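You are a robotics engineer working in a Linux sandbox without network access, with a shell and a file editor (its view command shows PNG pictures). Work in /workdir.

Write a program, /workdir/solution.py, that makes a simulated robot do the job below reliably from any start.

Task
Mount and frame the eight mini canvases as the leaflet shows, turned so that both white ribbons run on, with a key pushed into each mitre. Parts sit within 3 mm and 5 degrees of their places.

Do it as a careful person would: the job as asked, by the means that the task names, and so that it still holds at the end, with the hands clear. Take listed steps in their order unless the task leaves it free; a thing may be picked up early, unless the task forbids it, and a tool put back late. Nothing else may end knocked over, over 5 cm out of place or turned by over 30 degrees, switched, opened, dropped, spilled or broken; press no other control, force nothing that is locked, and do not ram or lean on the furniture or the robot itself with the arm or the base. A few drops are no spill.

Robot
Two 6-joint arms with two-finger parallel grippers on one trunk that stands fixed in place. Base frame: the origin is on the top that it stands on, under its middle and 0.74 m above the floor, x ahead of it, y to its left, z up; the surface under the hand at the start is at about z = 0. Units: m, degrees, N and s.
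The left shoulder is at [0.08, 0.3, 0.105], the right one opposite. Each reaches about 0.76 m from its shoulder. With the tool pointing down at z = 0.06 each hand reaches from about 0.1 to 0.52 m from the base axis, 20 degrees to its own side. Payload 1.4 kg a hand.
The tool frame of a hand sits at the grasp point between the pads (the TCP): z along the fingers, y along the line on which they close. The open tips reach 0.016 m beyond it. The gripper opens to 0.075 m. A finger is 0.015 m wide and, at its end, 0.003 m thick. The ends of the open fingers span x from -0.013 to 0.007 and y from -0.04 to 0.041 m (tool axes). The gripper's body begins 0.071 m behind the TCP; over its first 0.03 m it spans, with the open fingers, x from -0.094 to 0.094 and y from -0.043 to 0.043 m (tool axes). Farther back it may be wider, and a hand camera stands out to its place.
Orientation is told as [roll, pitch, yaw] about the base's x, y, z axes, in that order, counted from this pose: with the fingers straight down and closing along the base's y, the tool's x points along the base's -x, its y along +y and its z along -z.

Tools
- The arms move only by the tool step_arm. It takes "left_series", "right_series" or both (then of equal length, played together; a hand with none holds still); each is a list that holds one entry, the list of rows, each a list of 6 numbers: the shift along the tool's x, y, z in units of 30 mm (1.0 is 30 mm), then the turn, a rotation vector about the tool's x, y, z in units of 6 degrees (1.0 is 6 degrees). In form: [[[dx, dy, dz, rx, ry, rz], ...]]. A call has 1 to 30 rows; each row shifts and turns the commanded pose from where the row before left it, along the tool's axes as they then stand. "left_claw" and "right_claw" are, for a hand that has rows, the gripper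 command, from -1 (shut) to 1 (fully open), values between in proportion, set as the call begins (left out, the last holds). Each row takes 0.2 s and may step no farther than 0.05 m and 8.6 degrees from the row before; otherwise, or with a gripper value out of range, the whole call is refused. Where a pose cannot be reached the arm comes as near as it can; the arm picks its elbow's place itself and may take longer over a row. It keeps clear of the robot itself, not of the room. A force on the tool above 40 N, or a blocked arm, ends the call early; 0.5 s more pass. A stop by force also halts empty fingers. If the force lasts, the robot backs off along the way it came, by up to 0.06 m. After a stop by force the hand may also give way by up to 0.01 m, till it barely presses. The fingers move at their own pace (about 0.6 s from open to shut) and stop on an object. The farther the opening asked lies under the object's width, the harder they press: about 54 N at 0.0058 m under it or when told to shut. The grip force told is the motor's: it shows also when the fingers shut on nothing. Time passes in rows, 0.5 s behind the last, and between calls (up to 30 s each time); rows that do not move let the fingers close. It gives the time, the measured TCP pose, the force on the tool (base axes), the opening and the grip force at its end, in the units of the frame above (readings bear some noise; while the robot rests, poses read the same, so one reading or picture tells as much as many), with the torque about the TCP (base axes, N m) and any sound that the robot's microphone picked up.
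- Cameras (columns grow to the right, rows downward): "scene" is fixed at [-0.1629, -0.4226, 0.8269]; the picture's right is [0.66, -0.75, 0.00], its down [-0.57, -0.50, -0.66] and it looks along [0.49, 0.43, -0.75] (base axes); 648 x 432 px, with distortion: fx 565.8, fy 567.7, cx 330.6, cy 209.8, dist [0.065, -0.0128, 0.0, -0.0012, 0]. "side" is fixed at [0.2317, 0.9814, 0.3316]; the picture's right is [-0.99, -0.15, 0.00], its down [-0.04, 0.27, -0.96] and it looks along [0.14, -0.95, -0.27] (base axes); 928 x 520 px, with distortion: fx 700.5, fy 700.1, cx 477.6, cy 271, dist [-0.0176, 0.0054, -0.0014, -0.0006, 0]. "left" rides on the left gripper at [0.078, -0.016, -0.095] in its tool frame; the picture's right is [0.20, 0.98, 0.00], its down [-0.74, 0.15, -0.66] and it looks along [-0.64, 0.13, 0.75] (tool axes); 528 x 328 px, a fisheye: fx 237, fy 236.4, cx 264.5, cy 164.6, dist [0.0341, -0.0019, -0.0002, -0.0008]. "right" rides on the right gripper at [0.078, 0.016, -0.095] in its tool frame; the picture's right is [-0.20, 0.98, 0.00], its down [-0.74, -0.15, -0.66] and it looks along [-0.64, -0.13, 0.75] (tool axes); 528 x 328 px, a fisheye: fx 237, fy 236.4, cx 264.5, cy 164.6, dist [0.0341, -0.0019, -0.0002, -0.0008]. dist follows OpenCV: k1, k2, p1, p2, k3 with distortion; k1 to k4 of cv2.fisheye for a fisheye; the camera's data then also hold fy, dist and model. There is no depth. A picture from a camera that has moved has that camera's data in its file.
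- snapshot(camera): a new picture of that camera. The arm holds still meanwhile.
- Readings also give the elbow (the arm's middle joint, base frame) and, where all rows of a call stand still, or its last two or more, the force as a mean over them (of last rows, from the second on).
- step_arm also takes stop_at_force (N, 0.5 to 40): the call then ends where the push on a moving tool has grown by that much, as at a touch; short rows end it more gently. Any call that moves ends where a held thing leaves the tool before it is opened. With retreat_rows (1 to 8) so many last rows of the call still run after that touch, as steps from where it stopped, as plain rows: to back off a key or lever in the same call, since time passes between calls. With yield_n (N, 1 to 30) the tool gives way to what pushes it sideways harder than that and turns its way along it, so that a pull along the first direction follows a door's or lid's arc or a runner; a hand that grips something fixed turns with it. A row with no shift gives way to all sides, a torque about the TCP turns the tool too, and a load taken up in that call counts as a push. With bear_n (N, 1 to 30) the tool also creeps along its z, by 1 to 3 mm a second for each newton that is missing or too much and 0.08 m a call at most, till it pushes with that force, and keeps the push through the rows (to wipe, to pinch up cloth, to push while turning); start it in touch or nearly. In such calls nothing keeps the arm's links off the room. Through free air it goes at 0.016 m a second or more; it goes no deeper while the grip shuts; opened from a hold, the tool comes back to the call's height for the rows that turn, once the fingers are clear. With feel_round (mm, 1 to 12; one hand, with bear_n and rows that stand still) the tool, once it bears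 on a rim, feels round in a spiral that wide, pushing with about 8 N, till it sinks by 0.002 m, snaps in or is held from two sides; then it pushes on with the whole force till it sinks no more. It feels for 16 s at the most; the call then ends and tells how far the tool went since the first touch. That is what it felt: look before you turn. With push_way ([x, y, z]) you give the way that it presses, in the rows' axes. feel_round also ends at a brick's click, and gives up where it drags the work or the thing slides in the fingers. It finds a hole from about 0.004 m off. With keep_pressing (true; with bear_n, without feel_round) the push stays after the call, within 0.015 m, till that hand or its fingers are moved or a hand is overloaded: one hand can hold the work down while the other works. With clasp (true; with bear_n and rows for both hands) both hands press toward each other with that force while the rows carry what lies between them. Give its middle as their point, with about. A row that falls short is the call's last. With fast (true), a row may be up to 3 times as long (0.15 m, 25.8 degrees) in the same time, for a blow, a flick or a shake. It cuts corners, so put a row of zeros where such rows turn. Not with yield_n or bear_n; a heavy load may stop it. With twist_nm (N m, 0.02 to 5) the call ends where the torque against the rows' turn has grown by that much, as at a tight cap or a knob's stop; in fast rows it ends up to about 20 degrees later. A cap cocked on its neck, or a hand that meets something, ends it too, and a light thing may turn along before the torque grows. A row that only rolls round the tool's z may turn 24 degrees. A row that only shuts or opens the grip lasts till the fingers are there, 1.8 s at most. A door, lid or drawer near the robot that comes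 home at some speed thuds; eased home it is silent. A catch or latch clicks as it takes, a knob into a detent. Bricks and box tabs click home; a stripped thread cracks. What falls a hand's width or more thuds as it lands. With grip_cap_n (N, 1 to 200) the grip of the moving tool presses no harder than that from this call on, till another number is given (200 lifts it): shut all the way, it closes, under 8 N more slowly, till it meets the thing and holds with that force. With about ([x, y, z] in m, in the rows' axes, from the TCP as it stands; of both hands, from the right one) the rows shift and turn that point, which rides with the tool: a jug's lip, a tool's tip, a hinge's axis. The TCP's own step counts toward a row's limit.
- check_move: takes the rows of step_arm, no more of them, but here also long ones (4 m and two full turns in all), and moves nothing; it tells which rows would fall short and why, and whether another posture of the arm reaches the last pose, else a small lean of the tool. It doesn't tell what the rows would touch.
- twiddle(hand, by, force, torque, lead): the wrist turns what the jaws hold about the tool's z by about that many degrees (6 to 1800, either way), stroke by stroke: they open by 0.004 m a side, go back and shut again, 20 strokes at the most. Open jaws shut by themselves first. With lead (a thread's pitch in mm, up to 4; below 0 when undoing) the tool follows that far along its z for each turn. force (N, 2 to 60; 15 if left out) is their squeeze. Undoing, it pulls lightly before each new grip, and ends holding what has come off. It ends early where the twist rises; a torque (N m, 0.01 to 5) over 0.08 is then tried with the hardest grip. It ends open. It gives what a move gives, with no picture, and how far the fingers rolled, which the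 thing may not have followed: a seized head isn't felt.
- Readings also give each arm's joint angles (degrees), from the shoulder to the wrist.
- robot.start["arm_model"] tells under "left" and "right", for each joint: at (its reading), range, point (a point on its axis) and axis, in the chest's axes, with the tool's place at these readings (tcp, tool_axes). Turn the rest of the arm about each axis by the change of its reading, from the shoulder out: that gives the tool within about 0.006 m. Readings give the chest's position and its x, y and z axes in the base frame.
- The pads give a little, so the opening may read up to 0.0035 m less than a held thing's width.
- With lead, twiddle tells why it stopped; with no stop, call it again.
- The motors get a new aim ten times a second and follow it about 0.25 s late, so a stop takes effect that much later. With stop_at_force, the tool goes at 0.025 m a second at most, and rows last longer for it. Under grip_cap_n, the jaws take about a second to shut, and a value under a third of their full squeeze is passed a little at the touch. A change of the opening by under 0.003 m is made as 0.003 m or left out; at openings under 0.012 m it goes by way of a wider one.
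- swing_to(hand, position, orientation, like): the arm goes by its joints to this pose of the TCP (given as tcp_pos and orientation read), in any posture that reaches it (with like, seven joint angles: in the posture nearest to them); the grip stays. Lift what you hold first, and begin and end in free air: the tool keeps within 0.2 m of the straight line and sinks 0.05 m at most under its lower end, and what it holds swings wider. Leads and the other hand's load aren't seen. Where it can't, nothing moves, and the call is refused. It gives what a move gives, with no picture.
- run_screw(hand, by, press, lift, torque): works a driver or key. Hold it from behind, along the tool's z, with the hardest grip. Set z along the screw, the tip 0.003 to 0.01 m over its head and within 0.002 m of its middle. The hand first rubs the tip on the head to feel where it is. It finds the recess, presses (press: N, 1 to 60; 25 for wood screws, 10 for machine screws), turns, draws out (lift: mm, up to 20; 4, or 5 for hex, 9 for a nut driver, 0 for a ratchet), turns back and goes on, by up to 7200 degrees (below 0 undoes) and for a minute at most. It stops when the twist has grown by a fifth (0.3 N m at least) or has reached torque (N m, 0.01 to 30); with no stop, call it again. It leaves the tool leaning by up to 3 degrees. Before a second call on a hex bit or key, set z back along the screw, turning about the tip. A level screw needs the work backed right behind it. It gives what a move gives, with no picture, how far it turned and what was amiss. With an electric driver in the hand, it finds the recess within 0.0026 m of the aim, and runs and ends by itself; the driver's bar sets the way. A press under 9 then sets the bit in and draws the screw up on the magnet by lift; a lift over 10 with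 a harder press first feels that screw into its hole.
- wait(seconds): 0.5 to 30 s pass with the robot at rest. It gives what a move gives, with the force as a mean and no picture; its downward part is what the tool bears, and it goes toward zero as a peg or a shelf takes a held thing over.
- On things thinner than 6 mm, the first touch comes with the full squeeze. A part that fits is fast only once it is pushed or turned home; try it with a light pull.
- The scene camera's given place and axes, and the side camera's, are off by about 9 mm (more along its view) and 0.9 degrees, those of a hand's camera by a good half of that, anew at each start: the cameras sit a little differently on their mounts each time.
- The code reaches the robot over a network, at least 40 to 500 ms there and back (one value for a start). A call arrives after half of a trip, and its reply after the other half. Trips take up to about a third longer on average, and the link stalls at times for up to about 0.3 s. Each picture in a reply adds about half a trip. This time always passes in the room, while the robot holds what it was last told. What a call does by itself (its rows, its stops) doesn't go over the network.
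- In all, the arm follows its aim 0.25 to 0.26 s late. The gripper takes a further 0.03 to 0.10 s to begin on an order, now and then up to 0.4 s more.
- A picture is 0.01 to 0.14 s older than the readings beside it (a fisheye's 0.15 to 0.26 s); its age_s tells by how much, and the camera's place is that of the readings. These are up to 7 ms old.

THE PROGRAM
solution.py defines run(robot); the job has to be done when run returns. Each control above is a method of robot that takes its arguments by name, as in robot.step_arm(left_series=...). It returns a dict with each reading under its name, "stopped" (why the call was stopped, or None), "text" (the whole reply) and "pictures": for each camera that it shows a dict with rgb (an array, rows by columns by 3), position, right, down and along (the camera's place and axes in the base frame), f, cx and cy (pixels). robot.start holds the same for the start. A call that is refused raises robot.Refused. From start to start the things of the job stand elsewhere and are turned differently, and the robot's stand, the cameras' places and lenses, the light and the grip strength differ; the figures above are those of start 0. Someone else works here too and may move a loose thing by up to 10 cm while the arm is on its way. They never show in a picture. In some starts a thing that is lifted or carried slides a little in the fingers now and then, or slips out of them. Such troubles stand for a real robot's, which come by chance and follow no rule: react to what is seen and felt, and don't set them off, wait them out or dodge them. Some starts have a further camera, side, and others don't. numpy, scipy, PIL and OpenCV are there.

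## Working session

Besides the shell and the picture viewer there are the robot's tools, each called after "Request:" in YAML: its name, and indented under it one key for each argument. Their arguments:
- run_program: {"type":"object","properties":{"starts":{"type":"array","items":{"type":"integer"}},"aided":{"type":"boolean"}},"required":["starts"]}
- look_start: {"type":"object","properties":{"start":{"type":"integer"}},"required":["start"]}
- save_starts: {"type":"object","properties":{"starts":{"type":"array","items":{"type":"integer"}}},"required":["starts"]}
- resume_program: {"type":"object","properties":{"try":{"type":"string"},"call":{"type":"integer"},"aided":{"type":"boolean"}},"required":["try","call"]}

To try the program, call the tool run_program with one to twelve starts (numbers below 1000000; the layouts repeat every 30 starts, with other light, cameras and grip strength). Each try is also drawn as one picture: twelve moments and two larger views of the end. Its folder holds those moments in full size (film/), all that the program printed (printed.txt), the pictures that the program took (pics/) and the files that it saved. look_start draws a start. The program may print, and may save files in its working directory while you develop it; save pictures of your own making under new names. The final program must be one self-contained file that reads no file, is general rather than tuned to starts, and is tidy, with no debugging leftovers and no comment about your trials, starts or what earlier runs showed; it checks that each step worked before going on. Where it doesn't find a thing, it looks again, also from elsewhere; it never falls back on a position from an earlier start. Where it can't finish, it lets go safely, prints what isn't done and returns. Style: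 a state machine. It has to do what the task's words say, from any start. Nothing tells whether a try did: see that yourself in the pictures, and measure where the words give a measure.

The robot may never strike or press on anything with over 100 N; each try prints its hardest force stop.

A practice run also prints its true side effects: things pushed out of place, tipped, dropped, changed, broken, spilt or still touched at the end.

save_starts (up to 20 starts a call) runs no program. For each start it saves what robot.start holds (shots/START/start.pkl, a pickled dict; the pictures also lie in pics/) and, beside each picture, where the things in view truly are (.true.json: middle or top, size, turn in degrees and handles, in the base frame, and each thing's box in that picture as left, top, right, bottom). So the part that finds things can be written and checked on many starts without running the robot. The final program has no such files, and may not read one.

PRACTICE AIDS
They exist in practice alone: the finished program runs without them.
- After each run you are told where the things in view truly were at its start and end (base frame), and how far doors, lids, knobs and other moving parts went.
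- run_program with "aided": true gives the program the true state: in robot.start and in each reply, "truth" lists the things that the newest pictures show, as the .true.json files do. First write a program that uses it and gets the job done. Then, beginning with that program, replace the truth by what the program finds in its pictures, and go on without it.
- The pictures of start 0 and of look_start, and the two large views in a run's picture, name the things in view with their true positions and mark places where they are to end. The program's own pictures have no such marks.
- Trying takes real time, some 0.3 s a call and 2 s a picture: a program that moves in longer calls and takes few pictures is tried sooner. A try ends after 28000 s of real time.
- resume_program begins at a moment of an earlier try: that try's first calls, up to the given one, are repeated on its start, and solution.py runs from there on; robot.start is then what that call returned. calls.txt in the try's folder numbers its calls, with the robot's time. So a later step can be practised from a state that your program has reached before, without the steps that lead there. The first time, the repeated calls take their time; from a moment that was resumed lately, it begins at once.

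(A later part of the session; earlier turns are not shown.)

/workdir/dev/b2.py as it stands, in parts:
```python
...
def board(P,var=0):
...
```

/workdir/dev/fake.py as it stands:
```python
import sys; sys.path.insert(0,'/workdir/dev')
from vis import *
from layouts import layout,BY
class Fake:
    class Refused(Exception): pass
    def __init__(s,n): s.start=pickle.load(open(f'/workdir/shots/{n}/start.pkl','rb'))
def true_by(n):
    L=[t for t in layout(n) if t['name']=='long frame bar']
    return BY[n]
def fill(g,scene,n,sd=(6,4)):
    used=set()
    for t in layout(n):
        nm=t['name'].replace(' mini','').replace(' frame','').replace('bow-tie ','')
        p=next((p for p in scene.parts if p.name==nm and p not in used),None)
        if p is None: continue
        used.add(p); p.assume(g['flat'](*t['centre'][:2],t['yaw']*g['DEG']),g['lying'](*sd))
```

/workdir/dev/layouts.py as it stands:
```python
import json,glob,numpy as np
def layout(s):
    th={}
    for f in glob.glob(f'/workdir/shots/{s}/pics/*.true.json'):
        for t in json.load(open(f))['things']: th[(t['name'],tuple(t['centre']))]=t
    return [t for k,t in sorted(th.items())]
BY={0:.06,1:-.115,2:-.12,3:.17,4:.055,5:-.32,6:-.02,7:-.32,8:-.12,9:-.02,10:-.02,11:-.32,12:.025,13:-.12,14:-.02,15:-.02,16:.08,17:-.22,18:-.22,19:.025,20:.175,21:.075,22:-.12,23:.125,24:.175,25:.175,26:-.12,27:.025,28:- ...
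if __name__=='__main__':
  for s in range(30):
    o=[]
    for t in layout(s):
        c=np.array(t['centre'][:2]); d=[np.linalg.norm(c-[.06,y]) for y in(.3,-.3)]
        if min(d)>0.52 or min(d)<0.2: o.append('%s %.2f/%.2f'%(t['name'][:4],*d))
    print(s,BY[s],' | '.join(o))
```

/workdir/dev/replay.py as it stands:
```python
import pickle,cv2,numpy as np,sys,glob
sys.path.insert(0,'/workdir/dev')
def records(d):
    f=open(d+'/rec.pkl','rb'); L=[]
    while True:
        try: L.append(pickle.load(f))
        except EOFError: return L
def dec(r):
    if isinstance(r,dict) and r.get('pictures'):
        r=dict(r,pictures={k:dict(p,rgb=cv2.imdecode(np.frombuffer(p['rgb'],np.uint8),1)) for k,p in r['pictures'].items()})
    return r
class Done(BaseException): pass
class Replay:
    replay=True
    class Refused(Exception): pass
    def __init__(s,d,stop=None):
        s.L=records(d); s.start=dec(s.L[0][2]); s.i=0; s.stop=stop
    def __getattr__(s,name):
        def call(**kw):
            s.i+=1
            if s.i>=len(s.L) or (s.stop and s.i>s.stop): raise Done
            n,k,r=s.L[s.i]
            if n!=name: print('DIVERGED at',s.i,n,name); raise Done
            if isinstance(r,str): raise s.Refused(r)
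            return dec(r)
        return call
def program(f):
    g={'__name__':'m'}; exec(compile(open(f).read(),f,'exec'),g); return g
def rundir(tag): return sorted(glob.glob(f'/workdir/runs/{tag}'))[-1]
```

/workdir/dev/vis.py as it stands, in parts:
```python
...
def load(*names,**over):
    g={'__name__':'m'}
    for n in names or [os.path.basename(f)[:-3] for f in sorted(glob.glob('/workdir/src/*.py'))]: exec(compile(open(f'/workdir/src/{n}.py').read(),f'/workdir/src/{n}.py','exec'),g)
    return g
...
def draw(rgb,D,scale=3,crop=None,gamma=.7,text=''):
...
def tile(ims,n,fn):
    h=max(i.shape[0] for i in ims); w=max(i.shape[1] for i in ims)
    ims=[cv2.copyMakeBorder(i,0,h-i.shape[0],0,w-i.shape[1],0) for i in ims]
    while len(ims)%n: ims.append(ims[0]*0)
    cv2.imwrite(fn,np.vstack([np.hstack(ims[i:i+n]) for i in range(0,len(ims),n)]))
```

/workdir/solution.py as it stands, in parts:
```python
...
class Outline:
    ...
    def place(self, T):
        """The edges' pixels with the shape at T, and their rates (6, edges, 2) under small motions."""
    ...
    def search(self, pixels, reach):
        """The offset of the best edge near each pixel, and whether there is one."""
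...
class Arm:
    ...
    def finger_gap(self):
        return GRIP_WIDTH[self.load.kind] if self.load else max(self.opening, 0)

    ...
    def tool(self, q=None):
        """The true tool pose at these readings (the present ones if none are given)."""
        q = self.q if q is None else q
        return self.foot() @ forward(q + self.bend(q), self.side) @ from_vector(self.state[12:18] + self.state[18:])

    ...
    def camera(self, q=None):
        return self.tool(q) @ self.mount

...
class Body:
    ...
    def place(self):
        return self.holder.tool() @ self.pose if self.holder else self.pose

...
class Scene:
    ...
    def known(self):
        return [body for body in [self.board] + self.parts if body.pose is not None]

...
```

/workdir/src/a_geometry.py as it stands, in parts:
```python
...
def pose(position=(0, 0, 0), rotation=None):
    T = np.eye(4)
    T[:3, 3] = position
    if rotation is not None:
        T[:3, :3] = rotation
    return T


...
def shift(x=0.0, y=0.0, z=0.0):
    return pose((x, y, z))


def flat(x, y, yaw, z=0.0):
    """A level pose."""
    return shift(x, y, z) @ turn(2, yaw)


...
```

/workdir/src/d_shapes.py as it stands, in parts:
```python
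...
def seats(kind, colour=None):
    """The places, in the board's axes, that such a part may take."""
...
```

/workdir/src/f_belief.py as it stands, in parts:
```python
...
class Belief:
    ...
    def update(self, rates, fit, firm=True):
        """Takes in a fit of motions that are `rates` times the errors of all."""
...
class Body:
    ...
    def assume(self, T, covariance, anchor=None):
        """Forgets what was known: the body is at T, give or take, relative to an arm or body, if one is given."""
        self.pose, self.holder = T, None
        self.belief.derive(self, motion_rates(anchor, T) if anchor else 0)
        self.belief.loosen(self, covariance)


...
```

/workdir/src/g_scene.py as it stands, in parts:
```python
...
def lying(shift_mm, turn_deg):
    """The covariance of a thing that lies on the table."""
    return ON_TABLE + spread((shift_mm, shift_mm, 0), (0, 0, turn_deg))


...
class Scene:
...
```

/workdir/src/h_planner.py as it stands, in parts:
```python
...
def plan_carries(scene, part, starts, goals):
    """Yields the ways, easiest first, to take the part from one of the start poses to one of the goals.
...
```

```bash
cd /workdir && cat > dev/feas.py <<'E'
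from fake import *
import time
g=load(); globals().update(g)
for s in (map(int,sys.argv[1:]) if sys.argv[1:] else range(30)):
    R=Fake(s); sc=Scene(R); sc.board.assume(flat(.27 if s==23 else .32,BY[s],0),lying(10,1)); fill(g,sc,s); o=[]; t=time.time()
    for p in sc.parts:
        S=seats(p.kind,p.colour)
        if p.pose is None: o.append(p.name[:3]+':?'); continue
        S=[x for x in S if not any(q.seat is not None and np.allclose(q.seat[:3,3],x[:3,3]) for q in sc.parts)]
        c=next(plan_carries(sc,p,[p.pose],[sc.board.pose@x@shift(z=.015*(p.kind=='key')) for x in S]),None)
        if c:
            pit=np.degrees(np.arccos(-c[0].grip[2,2])); o.append('%s%.1f'%(c[0].arm.name[0],c[0].cost)+('/%d'%round(pit) if pit>1 else '')); p.seat=S[c[2]]
        else: o.append('XX'+p.name[:3]); p.seat=S[0]
        p.pose=sc.board.pose@p.seat
    print(s,BY[s],' '.join(o[:8]),'|',' '.join(o[8:12]),'|',' '.join(o[12:]),'%.1fs'%(time.time()-t))
E
python dev/feas.py
```

```text
0 0.06 l0.0 l0.4/10 r0.3/10 l0.3/10 l0.0 r0.4/10 l0.3 r0.0 | l0.6/10 l3.1/44 l0.3/10 l1.1/20 | XXkey r0.0 l0.0 r0.0 0.1s
1 -0.115 r0.2/10 l0.7/20 r1.8/36 r1.2/28 l0.6/20 r0.0 l1.0/20 r0.0 | r0.0 XXsho r0.2 r0.4/10 | XXkey l0.0 r1.0/10 r0.2/10 0.1s
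2 -0.12 XXpur l0.9/20 r0.4/10 r0.3/10 l2.1/36 XXred XXora r0.0 | l0.0 XXsho r0.1 r0.4/10 | l0.0 r0.0 l0.2 r0.0 0.1s
3 0.17 l0.3/10 XXblu r1.3/28 l0.0 l0.0 l0.6/20 l0.0 r0.2/10 | l0.0 XXsho l0.0 l0.2/10 | r0.1 XXkey l0.6/20 XXkey 0.1s
4 0.055 r1.7/28 XXblu r0.4/10 r0.2/10 l0.0 r0.3/10 l0.0 l0.1 | l0.0 r0.0 l0.7/20 l0.7/10 | r2.4/44 l0.0 l0.0 r1.0/10 0.1s
5 -0.32 XXpur r0.2/10 r1.1/28 r0.0 r0.0 r0.0 r0.5/10 r0.0 | r0.0 r0.0 r0.0 r0.1 | r0.0 XXkey r0.0 r0.5/20 0.1s
6 -0.02 r1.8/36 l0.2/10 r0.0 l1.2/28 l0.1 r0.0 l0.2/10 r0.0 | l0.0 XXsho r0.6/10 r1.3/28 | r0.0 r0.0 l0.1/10 l0.2/10 0.2s
7 -0.32 XXpur r0.0 r1.1/20 r0.0 r2.4/36 r3.3/36 r0.0 r0.0 | r0.0 r0.0 r0.0 r0.2 | r0.0 r0.0 r0.6/20 XXkey 0.1s
8 -0.12 r0.1 l0.8/20 r0.2/10 r1.2/28 l1.1/28 r0.0 r0.7/20 r0.0 | r0.0 XXsho r0.2/10 r0.8/20 | r0.0 l0.0 r0.0 l0.4 0.1s
9 -0.02 l0.5/20 l0.2/10 r1.2/28 l1.6/28 l0.0 r0.0 l0.2 r0.0 | r0.0 l0.0 r0.3/10 r1.6/28 | r0.0 r0.0 l0.1 l0.6/20 0.1s
10 -0.02 r0.7/20 l0.2/10 r0.1 r0.2 l0.2 r0.0 l0.2/10 r0.0 | l0.0 r0.0 r0.7/20 r1.4/28 | l0.0 r0.0 l0.2 r0.4/10 0.1s
11 -0.32 r0.0 r0.0 r1.9/36 r0.0 r0.6/20 r0.0 r0.0 r0.0 | r0.0 XXsho r0.0 r0.2 | r0.1/10 r0.9/20 r0.2/10 XXkey 0.1s
12 0.025 r1.1/28 l0.0 XXtea l1.2/10 l0.2/10 l0.0 l0.1 r0.2/10 | l0.0 r0.0 r0.4 XXlon | r0.0 l0.0 r0.0 l0.0 0.1s
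13 -0.12 r0.1 l0.7/20 r0.1 r0.0 l1.0/10 r0.0 r1.1/28 r0.0 | l0.0 r0.0 r0.1 r0.3/10 | r0.0 r0.0 l0.2 XXkey 0.1s
14 -0.02 XXpur l0.2 r2.4/10 l1.2/28 l0.2/10 r0.3 r0.0 r0.0 | r1.3/20 r0.0 r0.6/10 r1.4/28 | r0.5/20 l0.0 l0.1 r0.7/20 0.1s
15 -0.02 r0.7/20 l0.9/20 r0.2/10 r0.1/10 XXpin r0.0 l0.6 XXyel | r1.3/20 XXsho r0.5/10 l1.4/28 | l0.0 r0.0 r0.0 XXkey 0.1s
16 0.08 XXpur l0.0 r0.4/10 l0.2/10 XXpin r0.8/20 l0.0 r0.0 | r0.0 l0.0 l0.2/10 l1.1/10 | r0.0 r0.0 l0.3/10 XXkey 0.1s
17 -0.22 r0.0 r0.3/10 r0.2/10 r2.4/36 XXpin r0.0 r0.0 r0.0 | r0.0 r0.0 r0.0 r0.2 | r0.0 r0.4/10 r0.2/10 XXkey 0.1s
18 -0.22 r0.2/10 XXblu r1.5/28 r0.0 l1.8/36 r0.0 r0.0 r0.0 | r0.0 r0.0 r0.0 r0.3/10 | XXkey r0.0 r0.1/10 XXkey 0.1s
19 0.025 r1.7/28 XXblu r0.9/20 l0.8/20 l0.2/10 r0.5 XXora r0.0 | l1.2/20 XXsho r0.7/20 l1.4/28 | l0.0 r0.0 r0.0 l0.2/10 0.1s
20 0.175 l0.0 l0.0 r3.5/28 l0.0 XXpin XXred l0.0 r0.3/10 | l0.0 r0.2/10 l0.0 l0.3/10 | r0.5/20 l0.3/10 l2.5/44 key:? 0.1s
21 0.075 l1.8/36 l0.0 r0.4/10 l0.2/10 l0.2/10 r0.4/10 l0.0 r0.1 | l0.0 r0.0 l0.2/10 l1.3/28 | l0.0 l0.0 r0.0 r1.3/28 0.1s
22 -0.12 XXpur l0.8/20 r1.1/28 r0.9/28 l0.2 r0.0 r0.5/10 r0.0 | r0.0 r0.2/10 r0.1 r0.8/20 | r0.0 r0.0 l0.8/10 XXkey 0.1s
23 0.125 r2.2/36 l0.0 r0.6/20 l0.0 l0.0 r1.0/28 XXora r0.0 | l0.0 r0.0 l0.0 l0.1 | l0.0 l0.2/10 r0.0 XXkey 0.2s
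24 0.175 l0.6/20 l0.2/10 r1.4/28 l0.0 XXpin r2.7/36 l0.0 l0.1/10 | l0.0 r0.2/10 l0.0 l0.3/10 | l0.0 r0.5/20 l0.0 l0.5/20 0.1s
25 0.175 l1.8/36 l0.0 l0.2/10 XXgre l0.0 l0.0 XXora r0.2/10 | l0.2/10 l0.0 l0.0 l0.3/10 | l0.5/20 r0.5/20 l0.4/10 XXkey 0.2s
26 -0.12 r0.1 XXblu r0.2/10 l3.7/36 l0.2 r0.0 r0.6/20 r0.0 | l0.0 r0.0 r0.2 r0.4/10 | XXkey r0.0 l0.0 XXkey 0.1s
27 0.025 r1.2/28 XXblu r0.2/10 XXgre l1.1/28 r0.2/10 l0.0 r0.0 | l0.0 r0.0 l0.4/10 r1.4/28 | r0.0 l0.0 l0.2/10 XXkey 0.2s
28 -0.02 r0.8/20 l0.2/10 r0.0 XXgre XXpin r0.1 l0.2/10 r0.0 | l0.0 r0.0 r0.4/10 l1.6/28 | l0.0 r0.1 l0.6/20 r2.6/36 0.1s
29 -0.32 XXpur r0.1 r0.0 r0.0 r1.3/28 r0.0 r0.0 r0.6/20 | r0.0 r0.0 r0.0 r0.1 | r0.0 r0.2/10 r2.0/36 r2.7/44 0.1s
```

Request:
run_program:
  starts: [4,9,13,29]

```text
start 4: the program ran to its end; ended at 305 s after 288 calls; force stops 0; side effects: none; picture: runs/010_start4/film.png
truly, at the start (base frame, m): long frame bar middle [0.46, -0.007, 0.01], turned -90.0 degrees; long frame bar middle [0.506, 0.115, 0.01], turned 89.0 degrees; short frame bar middle [0.249, 0.29, 0.01], turned -5.0 degrees; short frame bar middle [0.33, -0.154, 0.01], turned -164.0 degrees; bow-tie key middle [0.255, 0.359, 0.009], turned -131.0 degrees; bow-tie key middle [0.048, -0.084, 0.009], turned 132.0 degrees; bow-tie key middle [0.381, 0.291, 0.009], turned -74.0 degrees; bow-tie key middle [0.574, -0.263, 0.009], turned -152.0 degrees; purple mini canvas middle [0.299, -0.255, 0.008], turned 169.0 degrees; blue mini canvas middle [0.56, 0.415, 0.008], turned 148.0 degrees; teal mini canvas middle [0.47, -0.224, 0.008], turned 78.0 degrees; green mini canvas middle [0.109, 0.078, 0.008], turned 35.0 degrees; pink mini canvas middle [0.445, 0.342, 0.008],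 turned 120.0 degrees; red mini canvas middle [0.272, -0.339, 0.008], turned -73.0 degrees; orange mini canvas middle [0.131, 0.425, 0.008], turned -86.0 degrees; yellow mini canvas middle [0.142, -0.078, 0.008], turned 107.0 degrees
truly, at the end (base frame, m): long frame bar middle [0.46, -0.007, 0.01], turned -90.0 degrees; long frame bar middle [0.402, 0.075, 0.024], turned -90.0 degrees; short frame bar middle [0.319, 0.222, 0.024], turned 0.0 degrees; short frame bar middle [0.33, -0.154, 0.01], turned -164.0 degrees; bow-tie key middle [0.401, 0.222, 0.04], turned -48.0 degrees; bow-tie key middle [0.381, 0.291, 0.009], turned -74.0 degrees; bow-tie key middle [0.574, -0.263, 0.009], turned -152.0 degrees; purple mini canvas middle [0.299, -0.255, 0.008], turned 169.0 degrees; blue mini canvas middle [0.56, 0.415, 0.008], turned 148.0 degrees; teal mini canvas middle [0.47, -0.224, 0.008], turned 78.0 degrees; green mini canvas middle [0.109, 0.078, 0.008], turned 35.0 degrees; pink mini canvas middle [0.445, 0.342, 0.008], turned 120.0 degrees; red mini canvas middle [0.272, -0.339, 0.008], turned -73.0 degrees; orange mini canvas middle [0.131, 0.425, 0.008], turned -86.0 degrees; yellow mini canvas middle [0.142, -0.078, 0.008], turned 107.0 degrees; small hour marker middle [0.28, 0.443, 0.016], turned -90.0 degrees

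start 9: the program ran to its end; ended at 313 s after 215 calls; force stops 0; side effects: none; picture: runs/010_start9/film.png
truly, at the start (base frame, m): long frame bar middle [0.471, -0.08, 0.01], turned -91.0 degrees; long frame bar middle [0.519, -0.012, 0.01], turned 90.0 degrees; short frame bar middle [0.307, 0.184, 0.01], turned 0.0 degrees; short frame bar middle [0.252, -0.332, 0.01], turned 68.0 degrees; bow-tie key middle [0.444, 0.164, 0.009], turned 112.0 degrees; bow-tie key middle [0.375, -0.302, 0.009], turned 128.0 degrees; bow-tie key middle [0.563, 0.343, 0.009], turned -94.0 degrees; bow-tie key middle [0.427, -0.328, 0.009], turned -88.0 degrees; purple mini canvas middle [0.112, -0.159, 0.008], turned 172.0 degrees; blue mini canvas middle [0.346, 0.251, 0.008], turned -71.0 degrees; teal mini canvas middle [0.605, -0.366, 0.008], turned -154.0 degrees; green mini canvas middle [0.134, 0.092, 0.008], turned 111.0 degrees; pink mini canvas middle [0.489, 0.237, 0.008], turned -2.0 degrees; red mini canvas middle [0.344, -0.393, 0.008], turned 171.0 degrees; orange mini canvas middle [0.219, 0.273, 0.008], turned -131.0 degrees; yellow mini canvas middle [0.145, -0.053, 0.008], turned 43.0 degrees
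truly, at the end (base frame, m): long frame bar middle [0.238, -0.025, 0.024], turned 90.0 degrees; long frame bar middle [0.519, -0.012, 0.01], turned 90.0 degrees; short frame bar middle [0.307, 0.184, 0.01], turned 0.0 degrees; short frame bar middle [0.32, -0.173, 0.024], turned -180.0 degrees; bow-tie key middle [0.444, 0.164, 0.009], turned 112.0 degrees; bow-tie key middle [0.375, -0.302, 0.009], turned 128.0 degrees; bow-tie key middle [0.563, 0.343, 0.009], turned -94.0 degrees; bow-tie key middle [0.427, -0.328, 0.009], turned -88.0 degrees; purple mini canvas middle [0.112, -0.159, 0.008], turned 172.0 degrees; blue mini canvas middle [0.346, 0.251, 0.008], turned -71.0 degrees; teal mini canvas middle [0.605, -0.366, 0.008], turned -154.0 degrees; green mini canvas middle [0.134, 0.092, 0.008], turned 111.0 degrees; pink mini canvas middle [0.489, 0.237, 0.008], turned -2.0 degrees; red mini canvas middle [0.344, -0.393, 0.008], turned 171.0 degrees; orange mini canvas middle [0.219, 0.273, 0.008], turned -131.0 degrees; yellow mini canvas middle [0.145, -0.053, 0.008], turned 43.0 degrees
Traceback (most recent call last):
  File "solution.py", line 1446, in run
    try: _main(_R)
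         ~~~~~^^^^
  File "solution.py", line 1409, in _main
    c,p,seat=choose(sc,sc.parts[12:],lambda p:ks)
    ^^^^^^^^
TypeError: cannot unpack non-iterable NoneType object

start 13: the program ran to its end; ended at 244 s after 220 calls; force stops 0; side effects: none; picture: runs/010_start13/film.png
truly, at the start (base frame, m): long frame bar middle [0.46, -0.104, 0.01], turned -87.0 degrees; long frame bar middle [0.516, -0.137, 0.01], turned 89.0 degrees; short frame bar middle [0.31, 0.081, 0.01], turned 0.0 degrees; short frame bar middle [0.425, -0.352, 0.01], turned 177.0 degrees; bow-tie key middle [0.38, 0.181, 0.009], turned 136.0 degrees; bow-tie key middle [0.317, -0.505, 0.009], turned 27.0 degrees; bow-tie key middle [0.644, 0.139, 0.009], turned -34.0 degrees; bow-tie key middle [0.334, -0.458, 0.009], turned -105.0 degrees; purple mini canvas middle [0.185, -0.338, 0.008], turned -81.0 degrees; blue mini canvas middle [0.495, 0.296, 0.008], turned 37.0 degrees; teal mini canvas middle [0.475, -0.471, 0.008], turned -128.0 degrees; green mini canvas middle [0.126, -0.017, 0.008], turned -93.0 degrees; pink mini canvas middle [0.513, 0.197, 0.008], turned 137.0 degrees; red mini canvas middle [0.188, -0.475, 0.008], turned 95.0 degrees; orange mini canvas middle [0.134, 0.172, 0.008], turned -81.0 degrees; yellow mini canvas middle [0.266, -0.423, 0.008], turned 138.0 degrees
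truly, at the end (base frame, m): long frame bar middle [0.402, -0.125, 0.024], turned -90.0 degrees; long frame bar middle [0.516, -0.137, 0.01], turned 89.0 degrees; short frame bar middle [0.31, 0.081, 0.01], turned 0.0 degrees; short frame bar middle [0.319, -0.272, 0.024], turned 180.0 degrees; bow-tie key middle [0.38, 0.181, 0.009], turned 136.0 degrees; bow-tie key middle [0.317, -0.505, 0.009], turned 27.0 degrees; bow-tie key middle [0.644, 0.139, 0.009], turned -34.0 degrees; bow-tie key middle [0.401, -0.272, 0.039], turned -140.0 degrees; purple mini canvas middle [0.185, -0.338, 0.008], turned -81.0 degrees; blue mini canvas middle [0.495, 0.296, 0.008], turned 37.0 degrees; teal mini canvas middle [0.475, -0.471, 0.008], turned -128.0 degrees; green mini canvas middle [0.126, -0.017, 0.008], turned -93.0 degrees; pink mini canvas middle [0.513, 0.197, 0.008], turned 137.0 degrees; red mini canvas middle [0.188, -0.475, 0.008], turned 95.0 degrees; orange mini canvas middle [0.134, 0.172, 0.008], turned -81.0 degrees; yellow mini canvas middle [0.266, -0.423, 0.008], turned 138.0 degrees

start 29: the program ran to its end; ended at 30 s after 13 calls; force stops 0; side effects: none; picture: runs/010_start29/film.png
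truly, at the start (base frame, m): long frame bar middle [0.459, -0.395, 0.01], turned -89.0 degrees; long frame bar middle [0.509, -0.345, 0.01], turned 90.0 degrees; short frame bar middle [0.151, -0.216, 0.01], turned -83.0 degrees; short frame bar middle [0.107, -0.559, 0.01], turned -58.0 degrees; bow-tie key middle [0.457, -0.066, 0.009], turned 150.0 degrees; bow-tie key middle [0.563, -0.656, 0.009], turned 52.0 degrees; bow-tie key middle [0.598, -0.064, 0.009], turned -98.0 degrees; bow-tie key middle [0.205, -0.668, 0.009], turned -57.0 degrees; purple mini canvas middle [0.647, -0.652, 0.008], turned 85.0 degrees; blue mini canvas middle [0.472, -0.131, 0.008], turned 15.0 degrees; teal mini canvas middle [0.373, -0.541, 0.008], turned -119.0 degrees; green mini canvas middle [0.111, -0.065, 0.008], turned -73.0 degrees; pink mini canvas middle [0.486, 0.022, 0.008], turned 0.0 degrees; red mini canvas middle [0.282, -0.624, 0.008], turned 38.0 degrees; orange mini canvas middle [0.393, -0.035, 0.008], turned 108.0 degrees; yellow mini canvas middle [0.407, -0.665, 0.008], turned -45.0 degrees
truly, at the end (base frame, m): long frame bar middle [0.459, -0.395, 0.01], turned -89.0 degrees; long frame bar middle [0.509, -0.345, 0.01], turned 90.0 degrees; short frame bar middle [0.151, -0.216, 0.01], turned -83.0 degrees; short frame bar middle [0.087, -0.576, 0.013], turned -59.0 degrees; bow-tie key middle [0.457, -0.066, 0.009], turned 150.0 degrees; bow-tie key middle [0.563, -0.656, 0.009], turned 52.0 degrees; bow-tie key middle [0.598, -0.064, 0.009], turned -98.0 degrees; bow-tie key middle [0.205, -0.668, 0.009], turned -57.0 degrees; purple mini canvas middle [0.647, -0.652, 0.008], turned 85.0 degrees; blue mini canvas middle [0.472, -0.131, 0.008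], turned 15.0 degrees; teal mini canvas middle [0.373, -0.541, 0.008], turned -119.0 degrees; green mini canvas middle [0.111, -0.065, 0.008], turned -73.0 degrees; pink mini canvas middle [0.486, 0.022, 0.008], turned 0.0 degrees; red mini canvas middle [0.282, -0.624, 0.008], turned 38.0 degrees; orange mini canvas middle [0.393, -0.035, 0.008], turned 108.0 degrees; yellow mini canvas middle [0.407, -0.665, 0.008], turned -45.0 degrees
lf.follow(waypoints, pace, opening, free)
    ~~~~~~~~~~~^^^^^^^^^^^^^^^^^^^^^^^^^^^^^^^^
  File "solution.py", line 778, in follow
    raise Interrupted(reply["stopped"])
<run_path>.Interrupted: stopped in row 7 (right hand): the held thing left the tool; the commanded pose is now the measured one
```

```bash
cd /workdir && for s in 4 9 13 29; do echo == $s; grep -v -E " aim | N |mount|calib|^ |^Trace" runs/010_start$s/out.txt | cut -c1-170; done
```

```text
== 4
[12 29s] CHOSE short bar left 0.0
[14 32s] hover short bar True [ 2.28  0.80  1.21  0.17  0.44 -0.67]
[16 34s] down True [-0.34 -0.82  0.75  0.16  0.28 -0.19]
[17 36s] shut 0.0255 50.6
[19 38s] lifted True [-0.02 -0.15  0.05 -0.11  0.13  0.17]
[21 40s] over 4 [ 0.80  0.19 40.39  0.01 -0.29 -0.45] [ 15.   8. 107.  63.  90.  16.]
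[35 52s]   dipped short bar n 5 land [-0.31  0.02] yaw 0.08 sunk 2.8/2.9 [-0.29  0.04 13.10  0.32  0.67  0.07] [-0.6  0.4 -0.5]
[44 60s]   dipped short bar n 2 land [-0.93 -0.03] yaw 0.23 sunk 2.3/1.8 [-0.41  0.03 14.19  0.31  0.34  0.24] [-1.1  0.8  0.2]
[55 71s]   dipped short bar n 3 land [ 1.03 -0.04] yaw 0.04 sunk 4.1/3.5 [-0.30  0.21 12.54  0.51  0.71  0.03] [-0.8  0.5 -1. ]
[70 84s]   dipped short bar n 5 land [1.3  0.96] yaw 0.08 sunk 4.1/4.0 [-0.40  0.78 12.00  0.89  0.70 -0.03] [-2.6  0.6 -0.5]
[83 96s]   dipped short bar n 4 land [ 0.28 -0.12] yaw -0.03 sunk 2.8/2.6 [-0.53  0.01 13.37  0.64  0.28 -0.02] [-1.6  1.   0.4]
[85 99s]   pressed [-0.49  0.05  0.05  0.61 -0.09 -0.04] [ 1.5 -0.6  6.6]
[88 102s] left short bar True [-0.86  0.14  0.11  0.51  0.02 -0.08]
[88 102s] CHOSE long bar left 0.27
[90 107s] hover long bar True [-2.18 -1.42 -4.13  0.30 -0.26  0.39]
[92 109s] down False [-0.97  0.16 -0.88 -0.23 -0.18 -0.39]
[93 110s] shut 0.0255 51.0
[95 112s] lifted False [0.00 0.00 0.00 0.00 0.00 0.00]
[97 119s] over 3 [ 0.42 -1.00 40.23 -0.37  0.14  0.42] [ 40.  38.  66.  79.  98. -48.]
[117 136s]   dipped long bar n 8 land [-1.09 -0.68] yaw -0.09 sunk -1.0/-1.5 [-1.23 -0.26 19.03  0.10  0.53 -0.09] [-2.   1.1  2.9]
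[138 154s]   dipped long bar n 8 land [-2.18 -0.45] yaw 0.02 sunk -1.2/-1.9 [-2.30 -0.34 19.35  0.86  0.84 -0.01] [-2.6  2.2  3.1]
[159 173s]   dipped long bar n 8 land [ 0.08 -1.03] yaw -0.07 sunk -0.6/-0.9 [-0.40 -0.76 18.42  0.69  1.07 -0.04] [-2.8  2.6  1.7]
[176 188s]   dipped long bar n 6 land [ 0.   -0.29] yaw -0.00 sunk 2.4/2.5 [-0.40 -0.38 15.04  0.41  0.96 -0.01] [-0.8  1.3  0.2]
[178 191s]   pressed [ 0.31 -0.04  1.23  0.03  0.12 -0.17] [ 0.2 -2.3  6.4]
[181 194s] left long bar True [-0.02 -0.29 -0.14 -0.47  0.19 -0.15]
[181 194s] CHOSE key left 0.01
[183 198s] hover key True [ 2.86  1.22 -0.90 -0.28  0.32 -0.42]
[185 201s] down True [ 0.33  1.46 -1.04 -0.37 -0.15 -0.14]
[186 202s] shut 0.023 50.6
[188 204s] lifted True [ 0.93  0.14  0.42 -0.24 -0.44  0.06]
[190 209s] over 7 [ 0.04  1.67 42.44  0.61 -0.13 -0.68] [ 8. 20. 90. 67. 90. 54.]
[210 226s]   dipped key n 8 land [ 2.59 -3.47] yaw 2.34 sunk 1.8/1.7 [ 2.15 -3.64 18.25  0.62  0.60  2.41] [-3.5  0.6  3.1]
[217 234s]   dipped key n 1 land [ 0.49 -0.54] yaw 1.05 sunk 2.2/2.1 [-0.06 -0.78 17.87  0.15  0.57  1.02] [-2.6  0.6  2.8]
[222 239s]   dipped key n 0 land [-1.  -0.6] yaw -0.06 sunk 2.8/2.1 [-1.47 -0.77 17.87  0.24  0.58 -0.01] [-0.4  0.2  3.1]
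[243 259s]   dipped key n 8 land [ 0.42 -0.15] yaw 0.48 sunk 2.2/2.0 [-0.04 -0.40 17.96  0.13  0.96  0.49] [-1.6 -0.2  3.8]
[264 278s]   dipped key n 8 land [ 0.29 -0.78] yaw -0.09 sunk 1.7/1.4 [-3.86 -2.65 18.61 -0.37  1.10 -0.16] [-1.7  0.8  2.2]
[273 287s]   dipped key n 2 land [-0.22 -0.01] yaw 0.80 sunk 2.1/1.8 [-0.62 -0.30 18.23 -0.20  0.88  0.81] [-2.8  0.5  1.9]
[282 296s]   dipped key n 2 land [-0.01  0.07] yaw 1.01 sunk 1.9/1.9 [-0.34 -0.13 18.12 -0.02  0.62  1.03] [-1.7  0.3  4.5]
[284 298s]   pressed [-0.11 -0.20 18.04 -0.19 -0.51  0.42] [2.7 1.3 8.9]
[287 301s] left key False [-2.00 -1.76 14.89 -0.45 -0.27  0.38]
== 9
[12 33s] CHOSE short bar right 0.01
[14 37s] hover short bar True [-2.10 -0.06  1.08 -0.42  0.12 -0.18]
[16 41s] down True [-0.47  0.70  0.12 -0.01  0.21  0.64]
[17 43s] shut 0.0252 51.7
[19 45s] lifted True [-0.08 -0.13  0.11  0.05 -0.29 -0.53]
[21 51s] over 3 [ 1.26  1.06 40.05  0.38 -0.27 -0.30] [ 24.  14. 100.  67.  91.  22.]
[41 76s]   dipped short bar n 8 land [-0.2  -0.82] yaw -0.05 sunk 3.8/4.2 [ 0.43  0.45 11.80  0.40 -0.35 -0.07] [-1.2 -1.2 -0.2]
[56 95s]   dipped short bar n 5 land [-0.3   0.52] yaw -0.05 sunk 4.4/4.5 [ 0.39  0.74 11.48  0.42 -0.41 -0.10] [-1.  -0.7  0.1]
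[63 105s]   dipped short bar n 1 land [-0.85 -0.7 ] yaw -0.07 sunk 3.7/4.0 [ 0.37  0.45 12.03  0.50 -0.96 -0.15] [-0.2  0.6  1. ]
[72 117s]   dipped short bar n 2 land [ 0.47 -1.77] yaw 0.21 sunk -1.0/-1.0 [ 0.02 -1.88 17.05 -0.59  0.46  0.22] [-1.9 -0.3  5.1]
[85 134s]   dipped short bar n 4 land [0.3  0.07] yaw -0.03 sunk 4.0/4.2 [ 0.56  0.31 11.82  0.48 -0.50 -0.06] [-1.2 -0.5  0.5]
[87 137s]   pressed [ 0.28  0.41  0.54  0.34 -0.02 -0.11] [-0.3 -0.5  4.4]
[90 142s] left short bar True [ 0.58  0.48  0.10  0.56  0.17 -0.09]
[90 142s] CHOSE long bar right 0.27
[92 146s] hover long bar True [ 0.22  0.01 -0.79  0.20 -0.25 -0.58]
[94 150s] down False [-2.95  1.21 -1.58 -0.02 -0.05  0.59]
[95 152s] shut 0.0255 51.8
[97 154s] lifted True [ 0.28 -0.05  0.16 -0.02 -0.25 -0.39]
[99 161s] over 4 [-0.34 -1.30 38.07  0.71 -0.01 -0.18] [ 61.  26.  85.  78.  96. -31.]
[113 179s]   dipped long bar n 5 land [-0.13  0.31] yaw -0.01 sunk 5.4/5.5 [-0.03  1.28 12.05  0.24  2.55 -0.03] [-0.2 -1.5 -0.4]
[134 206s]   dipped long bar n 8 land [-0.6 -0.1] yaw -0.00 sunk -1.9/-2.3 [-0.63 -0.03 19.78 -0.45  0.61  0.19] [-2.6 -2.3  5.3]
[155 233s]   dipped long bar n 8 land [-0.32 -1.32] yaw 0.19 sunk -3.2/-3.3 [ 0.14 -1.73 20.78 -0.27  0.17  0.19] [-1.9 -2.7  6.3]
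[176 260s]   dipped long bar n 8 land [-0.91  0.51] yaw -0.12 sunk -2.3/-2.5 [-0.47  0.31 19.97 -0.02  0.77 -0.05] [-3.  -2.4  5.4]
[197 287s]   dipped long bar n 8 land [1.81 2.55] yaw -0.11 sunk -1.5/-1.8 [ 2.16  2.31 19.28  0.51 -0.09 -0.21] [-1.4 -2.4  3.7]
[210 304s]   dipped long bar n 4 land [ 0.26 -0.02] yaw 0.07 sunk 4.2/5.1 [-0.80  0.64 12.37  0.86  1.70 -0.19] [-0.9 -1.2 -0.6]
[212 308s]   pressed [-0.85  0.62  1.87  0.13  0.74 -0.27] [0.6 4.8 2.4]
[215 312s] left long bar True [-0.80  0.80  1.82  0.50  0.84 -0.19]
[215 312s] Traceback (most recent call last):
TypeError: cannot unpack non-iterable NoneType object

== 13
[10 27s] CHOSE short bar right 0.02
[12 30s] hover short bar True [-7.63  0.01  2.87  0.31 -0.81 -0.21]
[14 33s] down True [ 1.48 -0.26  1.74 -0.04  0.08  0.04]
[15 34s] shut 0.0253 56.1
[17 36s] lifted False [-0.08 -0.17  0.25  0.07 -0.13 -0.18]
[19 39s] over 3 [ 1.12  2.97 38.43 -0.39 -0.45 -0.67] [  4.   6. 110.  63.  87.   6.]
[33 51s]   dipped short bar n 5 land [0.22 0.  ] yaw 0.08 sunk 2.9/3.1 [ 0.57  0.21 12.94  0.25 -0.71  0.03] [-0.4 -1.2 -0.2]
[48 65s]   dipped short bar n 5 land [ 0.47 -0.57] yaw -0.05 sunk 3.5/3.5 [ 0.48  0.14 12.51  0.17 -0.45 -0.01] [-0.6  0.3  0.4]
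[57 74s]   dipped short bar n 2 land [ 0.22 -1.26] yaw -0.10 sunk 4.7/4.5 [ 0.68  0.07 11.49  0.25 -0.61 -0.08] [-1.5  0.3  0. ]
[66 83s]   dipped short bar n 2 land [0.02 2.03] yaw -0.02 sunk 4.7/4.7 [ 0.53  0.89 11.26  0.07 -0.92 -0.08] [-2.3  0.  -0.2]
[81 97s]   dipped short bar n 5 land [ 0. -0.] yaw -0.08 sunk 3.2/3.4 [ 0.54  0.13 12.63 -0.16 -0.41 -0.10] [-1.4  0.1 -0.2]
[83 99s]   pressed [ 0.32  0.12  0.43  0.04 -0.03 -0.08] [-0.8 -0.5  5.6]
[86 103s] left short bar True [ 0.57  0.18  0.15  0.09  0.16 -0.12]
[86 103s] CHOSE long bar right 0.07
[88 108s] hover long bar True [ 2.34  0.37 -0.98 -0.26 -0.07  0.43]
[90 111s] down True [ 1.33  0.97  0.51 -0.23 -0.01  0.10]
[91 112s] shut 0.0256 56.4
[93 114s] lifted True [ 0.21  0.01 -0.15 -0.07  0.34  0.05]
[95 117s] over 3 [ 2.79 -1.02 38.78 -0.63 -0.56 -0.35] [ 29.  25.  85.  68.  87. -59.]
[107 127s]   dipped long bar n 4 land [-0.06  0.11] yaw -0.14 sunk 3.1/2.5 [ 0.27 -0.36 14.98 -0.15 -0.21 -0.13] [-0.3 -0.5  0.7]
[128 146s]   dipped long bar n 8 land [0.4  0.29] yaw -0.11 sunk 3.4/3.1 [ 0.68 -0.16 14.44 -0.10 -0.53 -0.07] [-0.8 -1.4  0.7]
[145 161s]   dipped long bar n 6 land [-1.21 -0.76] yaw 0.00 sunk 2.5/2.3 [-0.58 -0.34 15.18  0.13 -0.23 -0.02] [-1.2 -0.2  0.7]
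[156 171s]   dipped long bar n 3 land [-0.03  0.27] yaw -0.02 sunk 3.7/3.4 [ 0.09  0.04 14.13  0.01 -0.59 -0.04] [-1.3 -1.1  0.7]
[158 174s]   pressed [-0.05  0.85 -0.12  0.28 -0.44 -0.03] [1.5 1.8 3.8]
[161 177s] left long bar True [-0.24  0.66  0.04  0.40 -0.15  0.14]
[161 177s] CHOSE key right 0.02
[163 183s] hover key True [ 2.20 -1.50 -0.25 -0.28  0.20 -0.35]
[165 186s] down True [ 0.42 -1.65 -0.17 -0.05 -0.23  0.45]
[166 187s] shut 0.0229 56.2
[168 189s] lifted True [ 0.09 -0.36 -0.05  0.11 -0.57  0.03]
[170 192s] over 5 [ 0.45  0.15 41.55  0.56  0.10  0.22] [-1. 20. 91. 67. 87. 46.]
[182 203s]   dipped key n 4 land [-0.06 -0.  ] yaw 1.13 sunk 2.7/2.5 [ 0.44 -0.31 17.53  0.90 -0.03  1.11] [-0.3  0.2  4.2]
[189 210s]   dipped key n 1 land [ 0.58 -0.19] yaw -0.47 sunk 2.3/2.2 [ 1.04 -0.55 17.76  0.30 -0.23 -0.54] [-0.8 -0.9  4.2]
[196 217s]   dipped key n 1 land [ 1.09 -0.2 ] yaw -0.04 sunk 2.1/2.0 [ 1.56 -0.57 17.98 -0.03 -0.21 -0.07] [-2.2  0.8  3.6]
[207 228s]   dipped key n 3 land [-0.32  1.33] yaw -1.31 sunk 3.2/3.0 [ 0.31  0.93 16.98  0.16 -0.83 -1.30] [-0.8  0.9  1.4]
[214 235s]   dipped key n 1 land [ 0.   -0.21] yaw -0.16 sunk 2.2/1.9 [ 0.40 -0.56 18.11 -0.16 -0.38 -0.18] [-1.3 -0.9  4.8]
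[216 237s]   pressed [ 0.26 -0.57 18.05 -0.06 -0.12  0.12] [ 2.9 -0.3  7.9]
[219 241s] left key False [ 2.02 -2.40 14.23 -0.34 -0.35  0.12]
== 29
[7 19s] CHOSE short bar right 0.01
[9 23s] hover short bar True [ 1.45  1.29  1.89 -0.04  0.02 -0.22]
[11 26s] down True [ 1.80  0.23  0.70 -0.18  0.14  0.00]
[12 28s] shut 0.0252 57.7
[13 30s] Traceback (most recent call last):
<run_path>.Interrupted: stopped in row 7 (right hand): the held thing left the tool; the commanded pose is now the measured one
```

```bash
cd /workdir && cat > dev/shots.py <<'E'
"""shots.py rundir ncols scale x0,y0,x1,y1 call..."""
from replay import *
from vis import *
L=records(rundir(sys.argv[1])); crop=[int(v) for v in sys.argv[4].split(',')]; ims=[]
for c in map(int,sys.argv[5:]):
    while L[c][0]!='snapshot': c+=1
    p=list(dec(L[c][2])['pictures'].values())[0]
    ims.append(draw(p['rgb'],[],float(sys.argv[3]),crop,text=str(c)))
tile(ims,int(sys.argv[2]),'/workdir/v/a.png')
E
python dev/shots.py 010_start13 3 3.5 180,50,330,190 170 205 207 214 216 219
```

```text
(no output)
```

View /workdir/v/a.png

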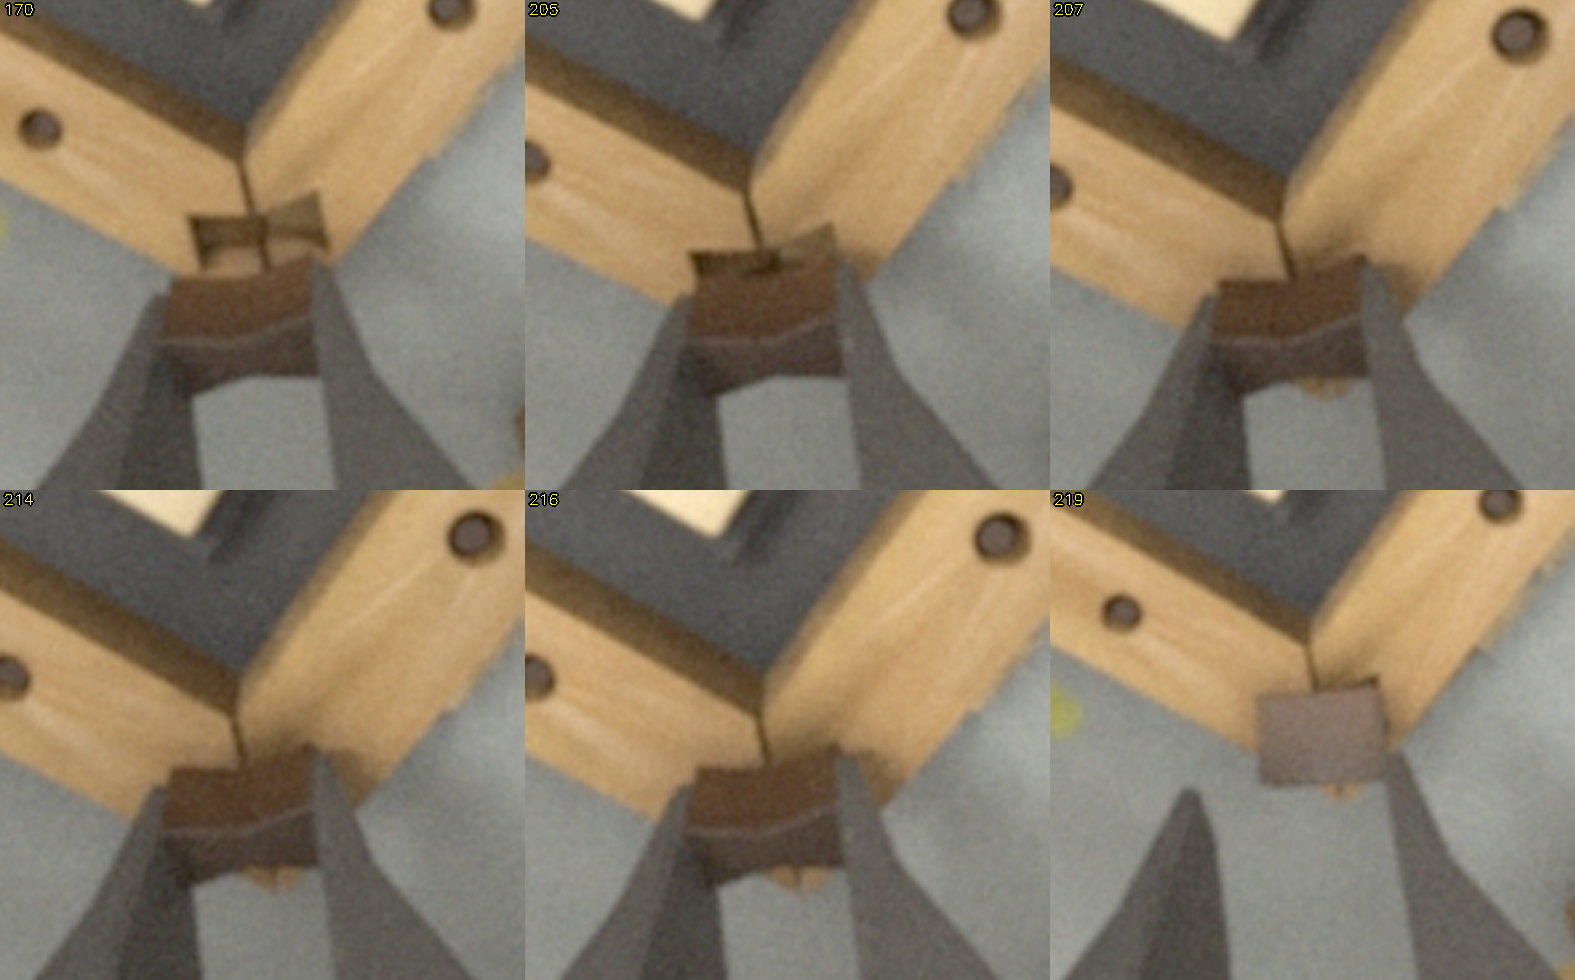

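```bash
cd /workdir && cat > dev/states.py <<'E'
"""states.py rundir... : replays and stores the belief after each observe in rundir/states.pkl"""
from replay import *
import io,contextlib
def states(d):
    g=program(d+'/solution.py'); R=Replay(d); out={}; old=g['Scene'].observe
    def obs(self,arm,picture,bodies,*a,**k):
        r=old(self,arm,picture,bodies,*a,**k)
        out[R.i]=dict(cam=arm.camera(),tool=arm.tool(),gap=arm.finger_gap(),arm=arm.name,q=arm.q,
            things=[(getattr(b,'kind','board'),getattr(b,'colour',None),b.place(),b in r,b.holder is not None,getattr(b,'seat',None) is not None) for b in self.known()])
        return r
    g['Scene'].observe=obs
    with contextlib.redirect_stdout(io.StringIO()):
        try: g['run'](R)
        except Done: pass
    pickle.dump(out,open(d+'/states.pkl','wb')); return out
if __name__=='__main__':
    for t in sys.argv[1:]: print(t,len(states(rundir(t))))
E
export OMP_NUM_THREADS=1 OPENBLAS_NUM_THREADS=1; (python dev/states.py 010_start13 010_start29 & python dev/states.py 010_start4 010_start9; wait)
cat > dev/over.py <<'E'
"""over.py rundir ncols scale x0,y0,x1,y1 call... : model outlines (current src) on the pictures"""
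from replay import *
from vis import *
g=load(); d=rundir(sys.argv[1]); L=records(d); S=pickle.load(open(d+'/states.pkl','rb')); crop=[int(v) for v in sys.argv[4].split(',')]; ims=[]
def shape(k,c): return g['board_shape']() if k=='board' else g['canvas_shape'](c) if k=='canvas' else g['key_shape']() if k=='key' else g['bar_shape'](k)
for c in map(int,sys.argv[5:]):
    while c not in S: c+=1
    st=S[c]; pic=g['Picture'](list(dec(L[c][2])['pictures'].values())[0]); pic.pose=st['cam']
    th=[(shape(k,co),T) for k,co,T,*_ in st['things']]; D=[]
    for i,(sh,T) in enumerate(th):
        o=g['Outline'](pic,sh,T,th[:i]+th[i+1:]+[(g['hand_shape'](round(st['gap'],4)),st['tool'])])
        if len(o.points)>2:
            px=o.place(T)[0]; off,f=o.search(px,1.5); D.append((px,np.where(f,off,9)))
    ims.append(draw(pic.rgb,D,float(sys.argv[3]),crop,text=str(c)))
tile(ims,int(sys.argv[2]),'/workdir/v/a.png')
E
python dev/over.py 010_start13 2 6 195,70,325,165 170 205 165 163
```

```text
010_start13 99
010_start29 4
010_start4 132
010_start9 99
```

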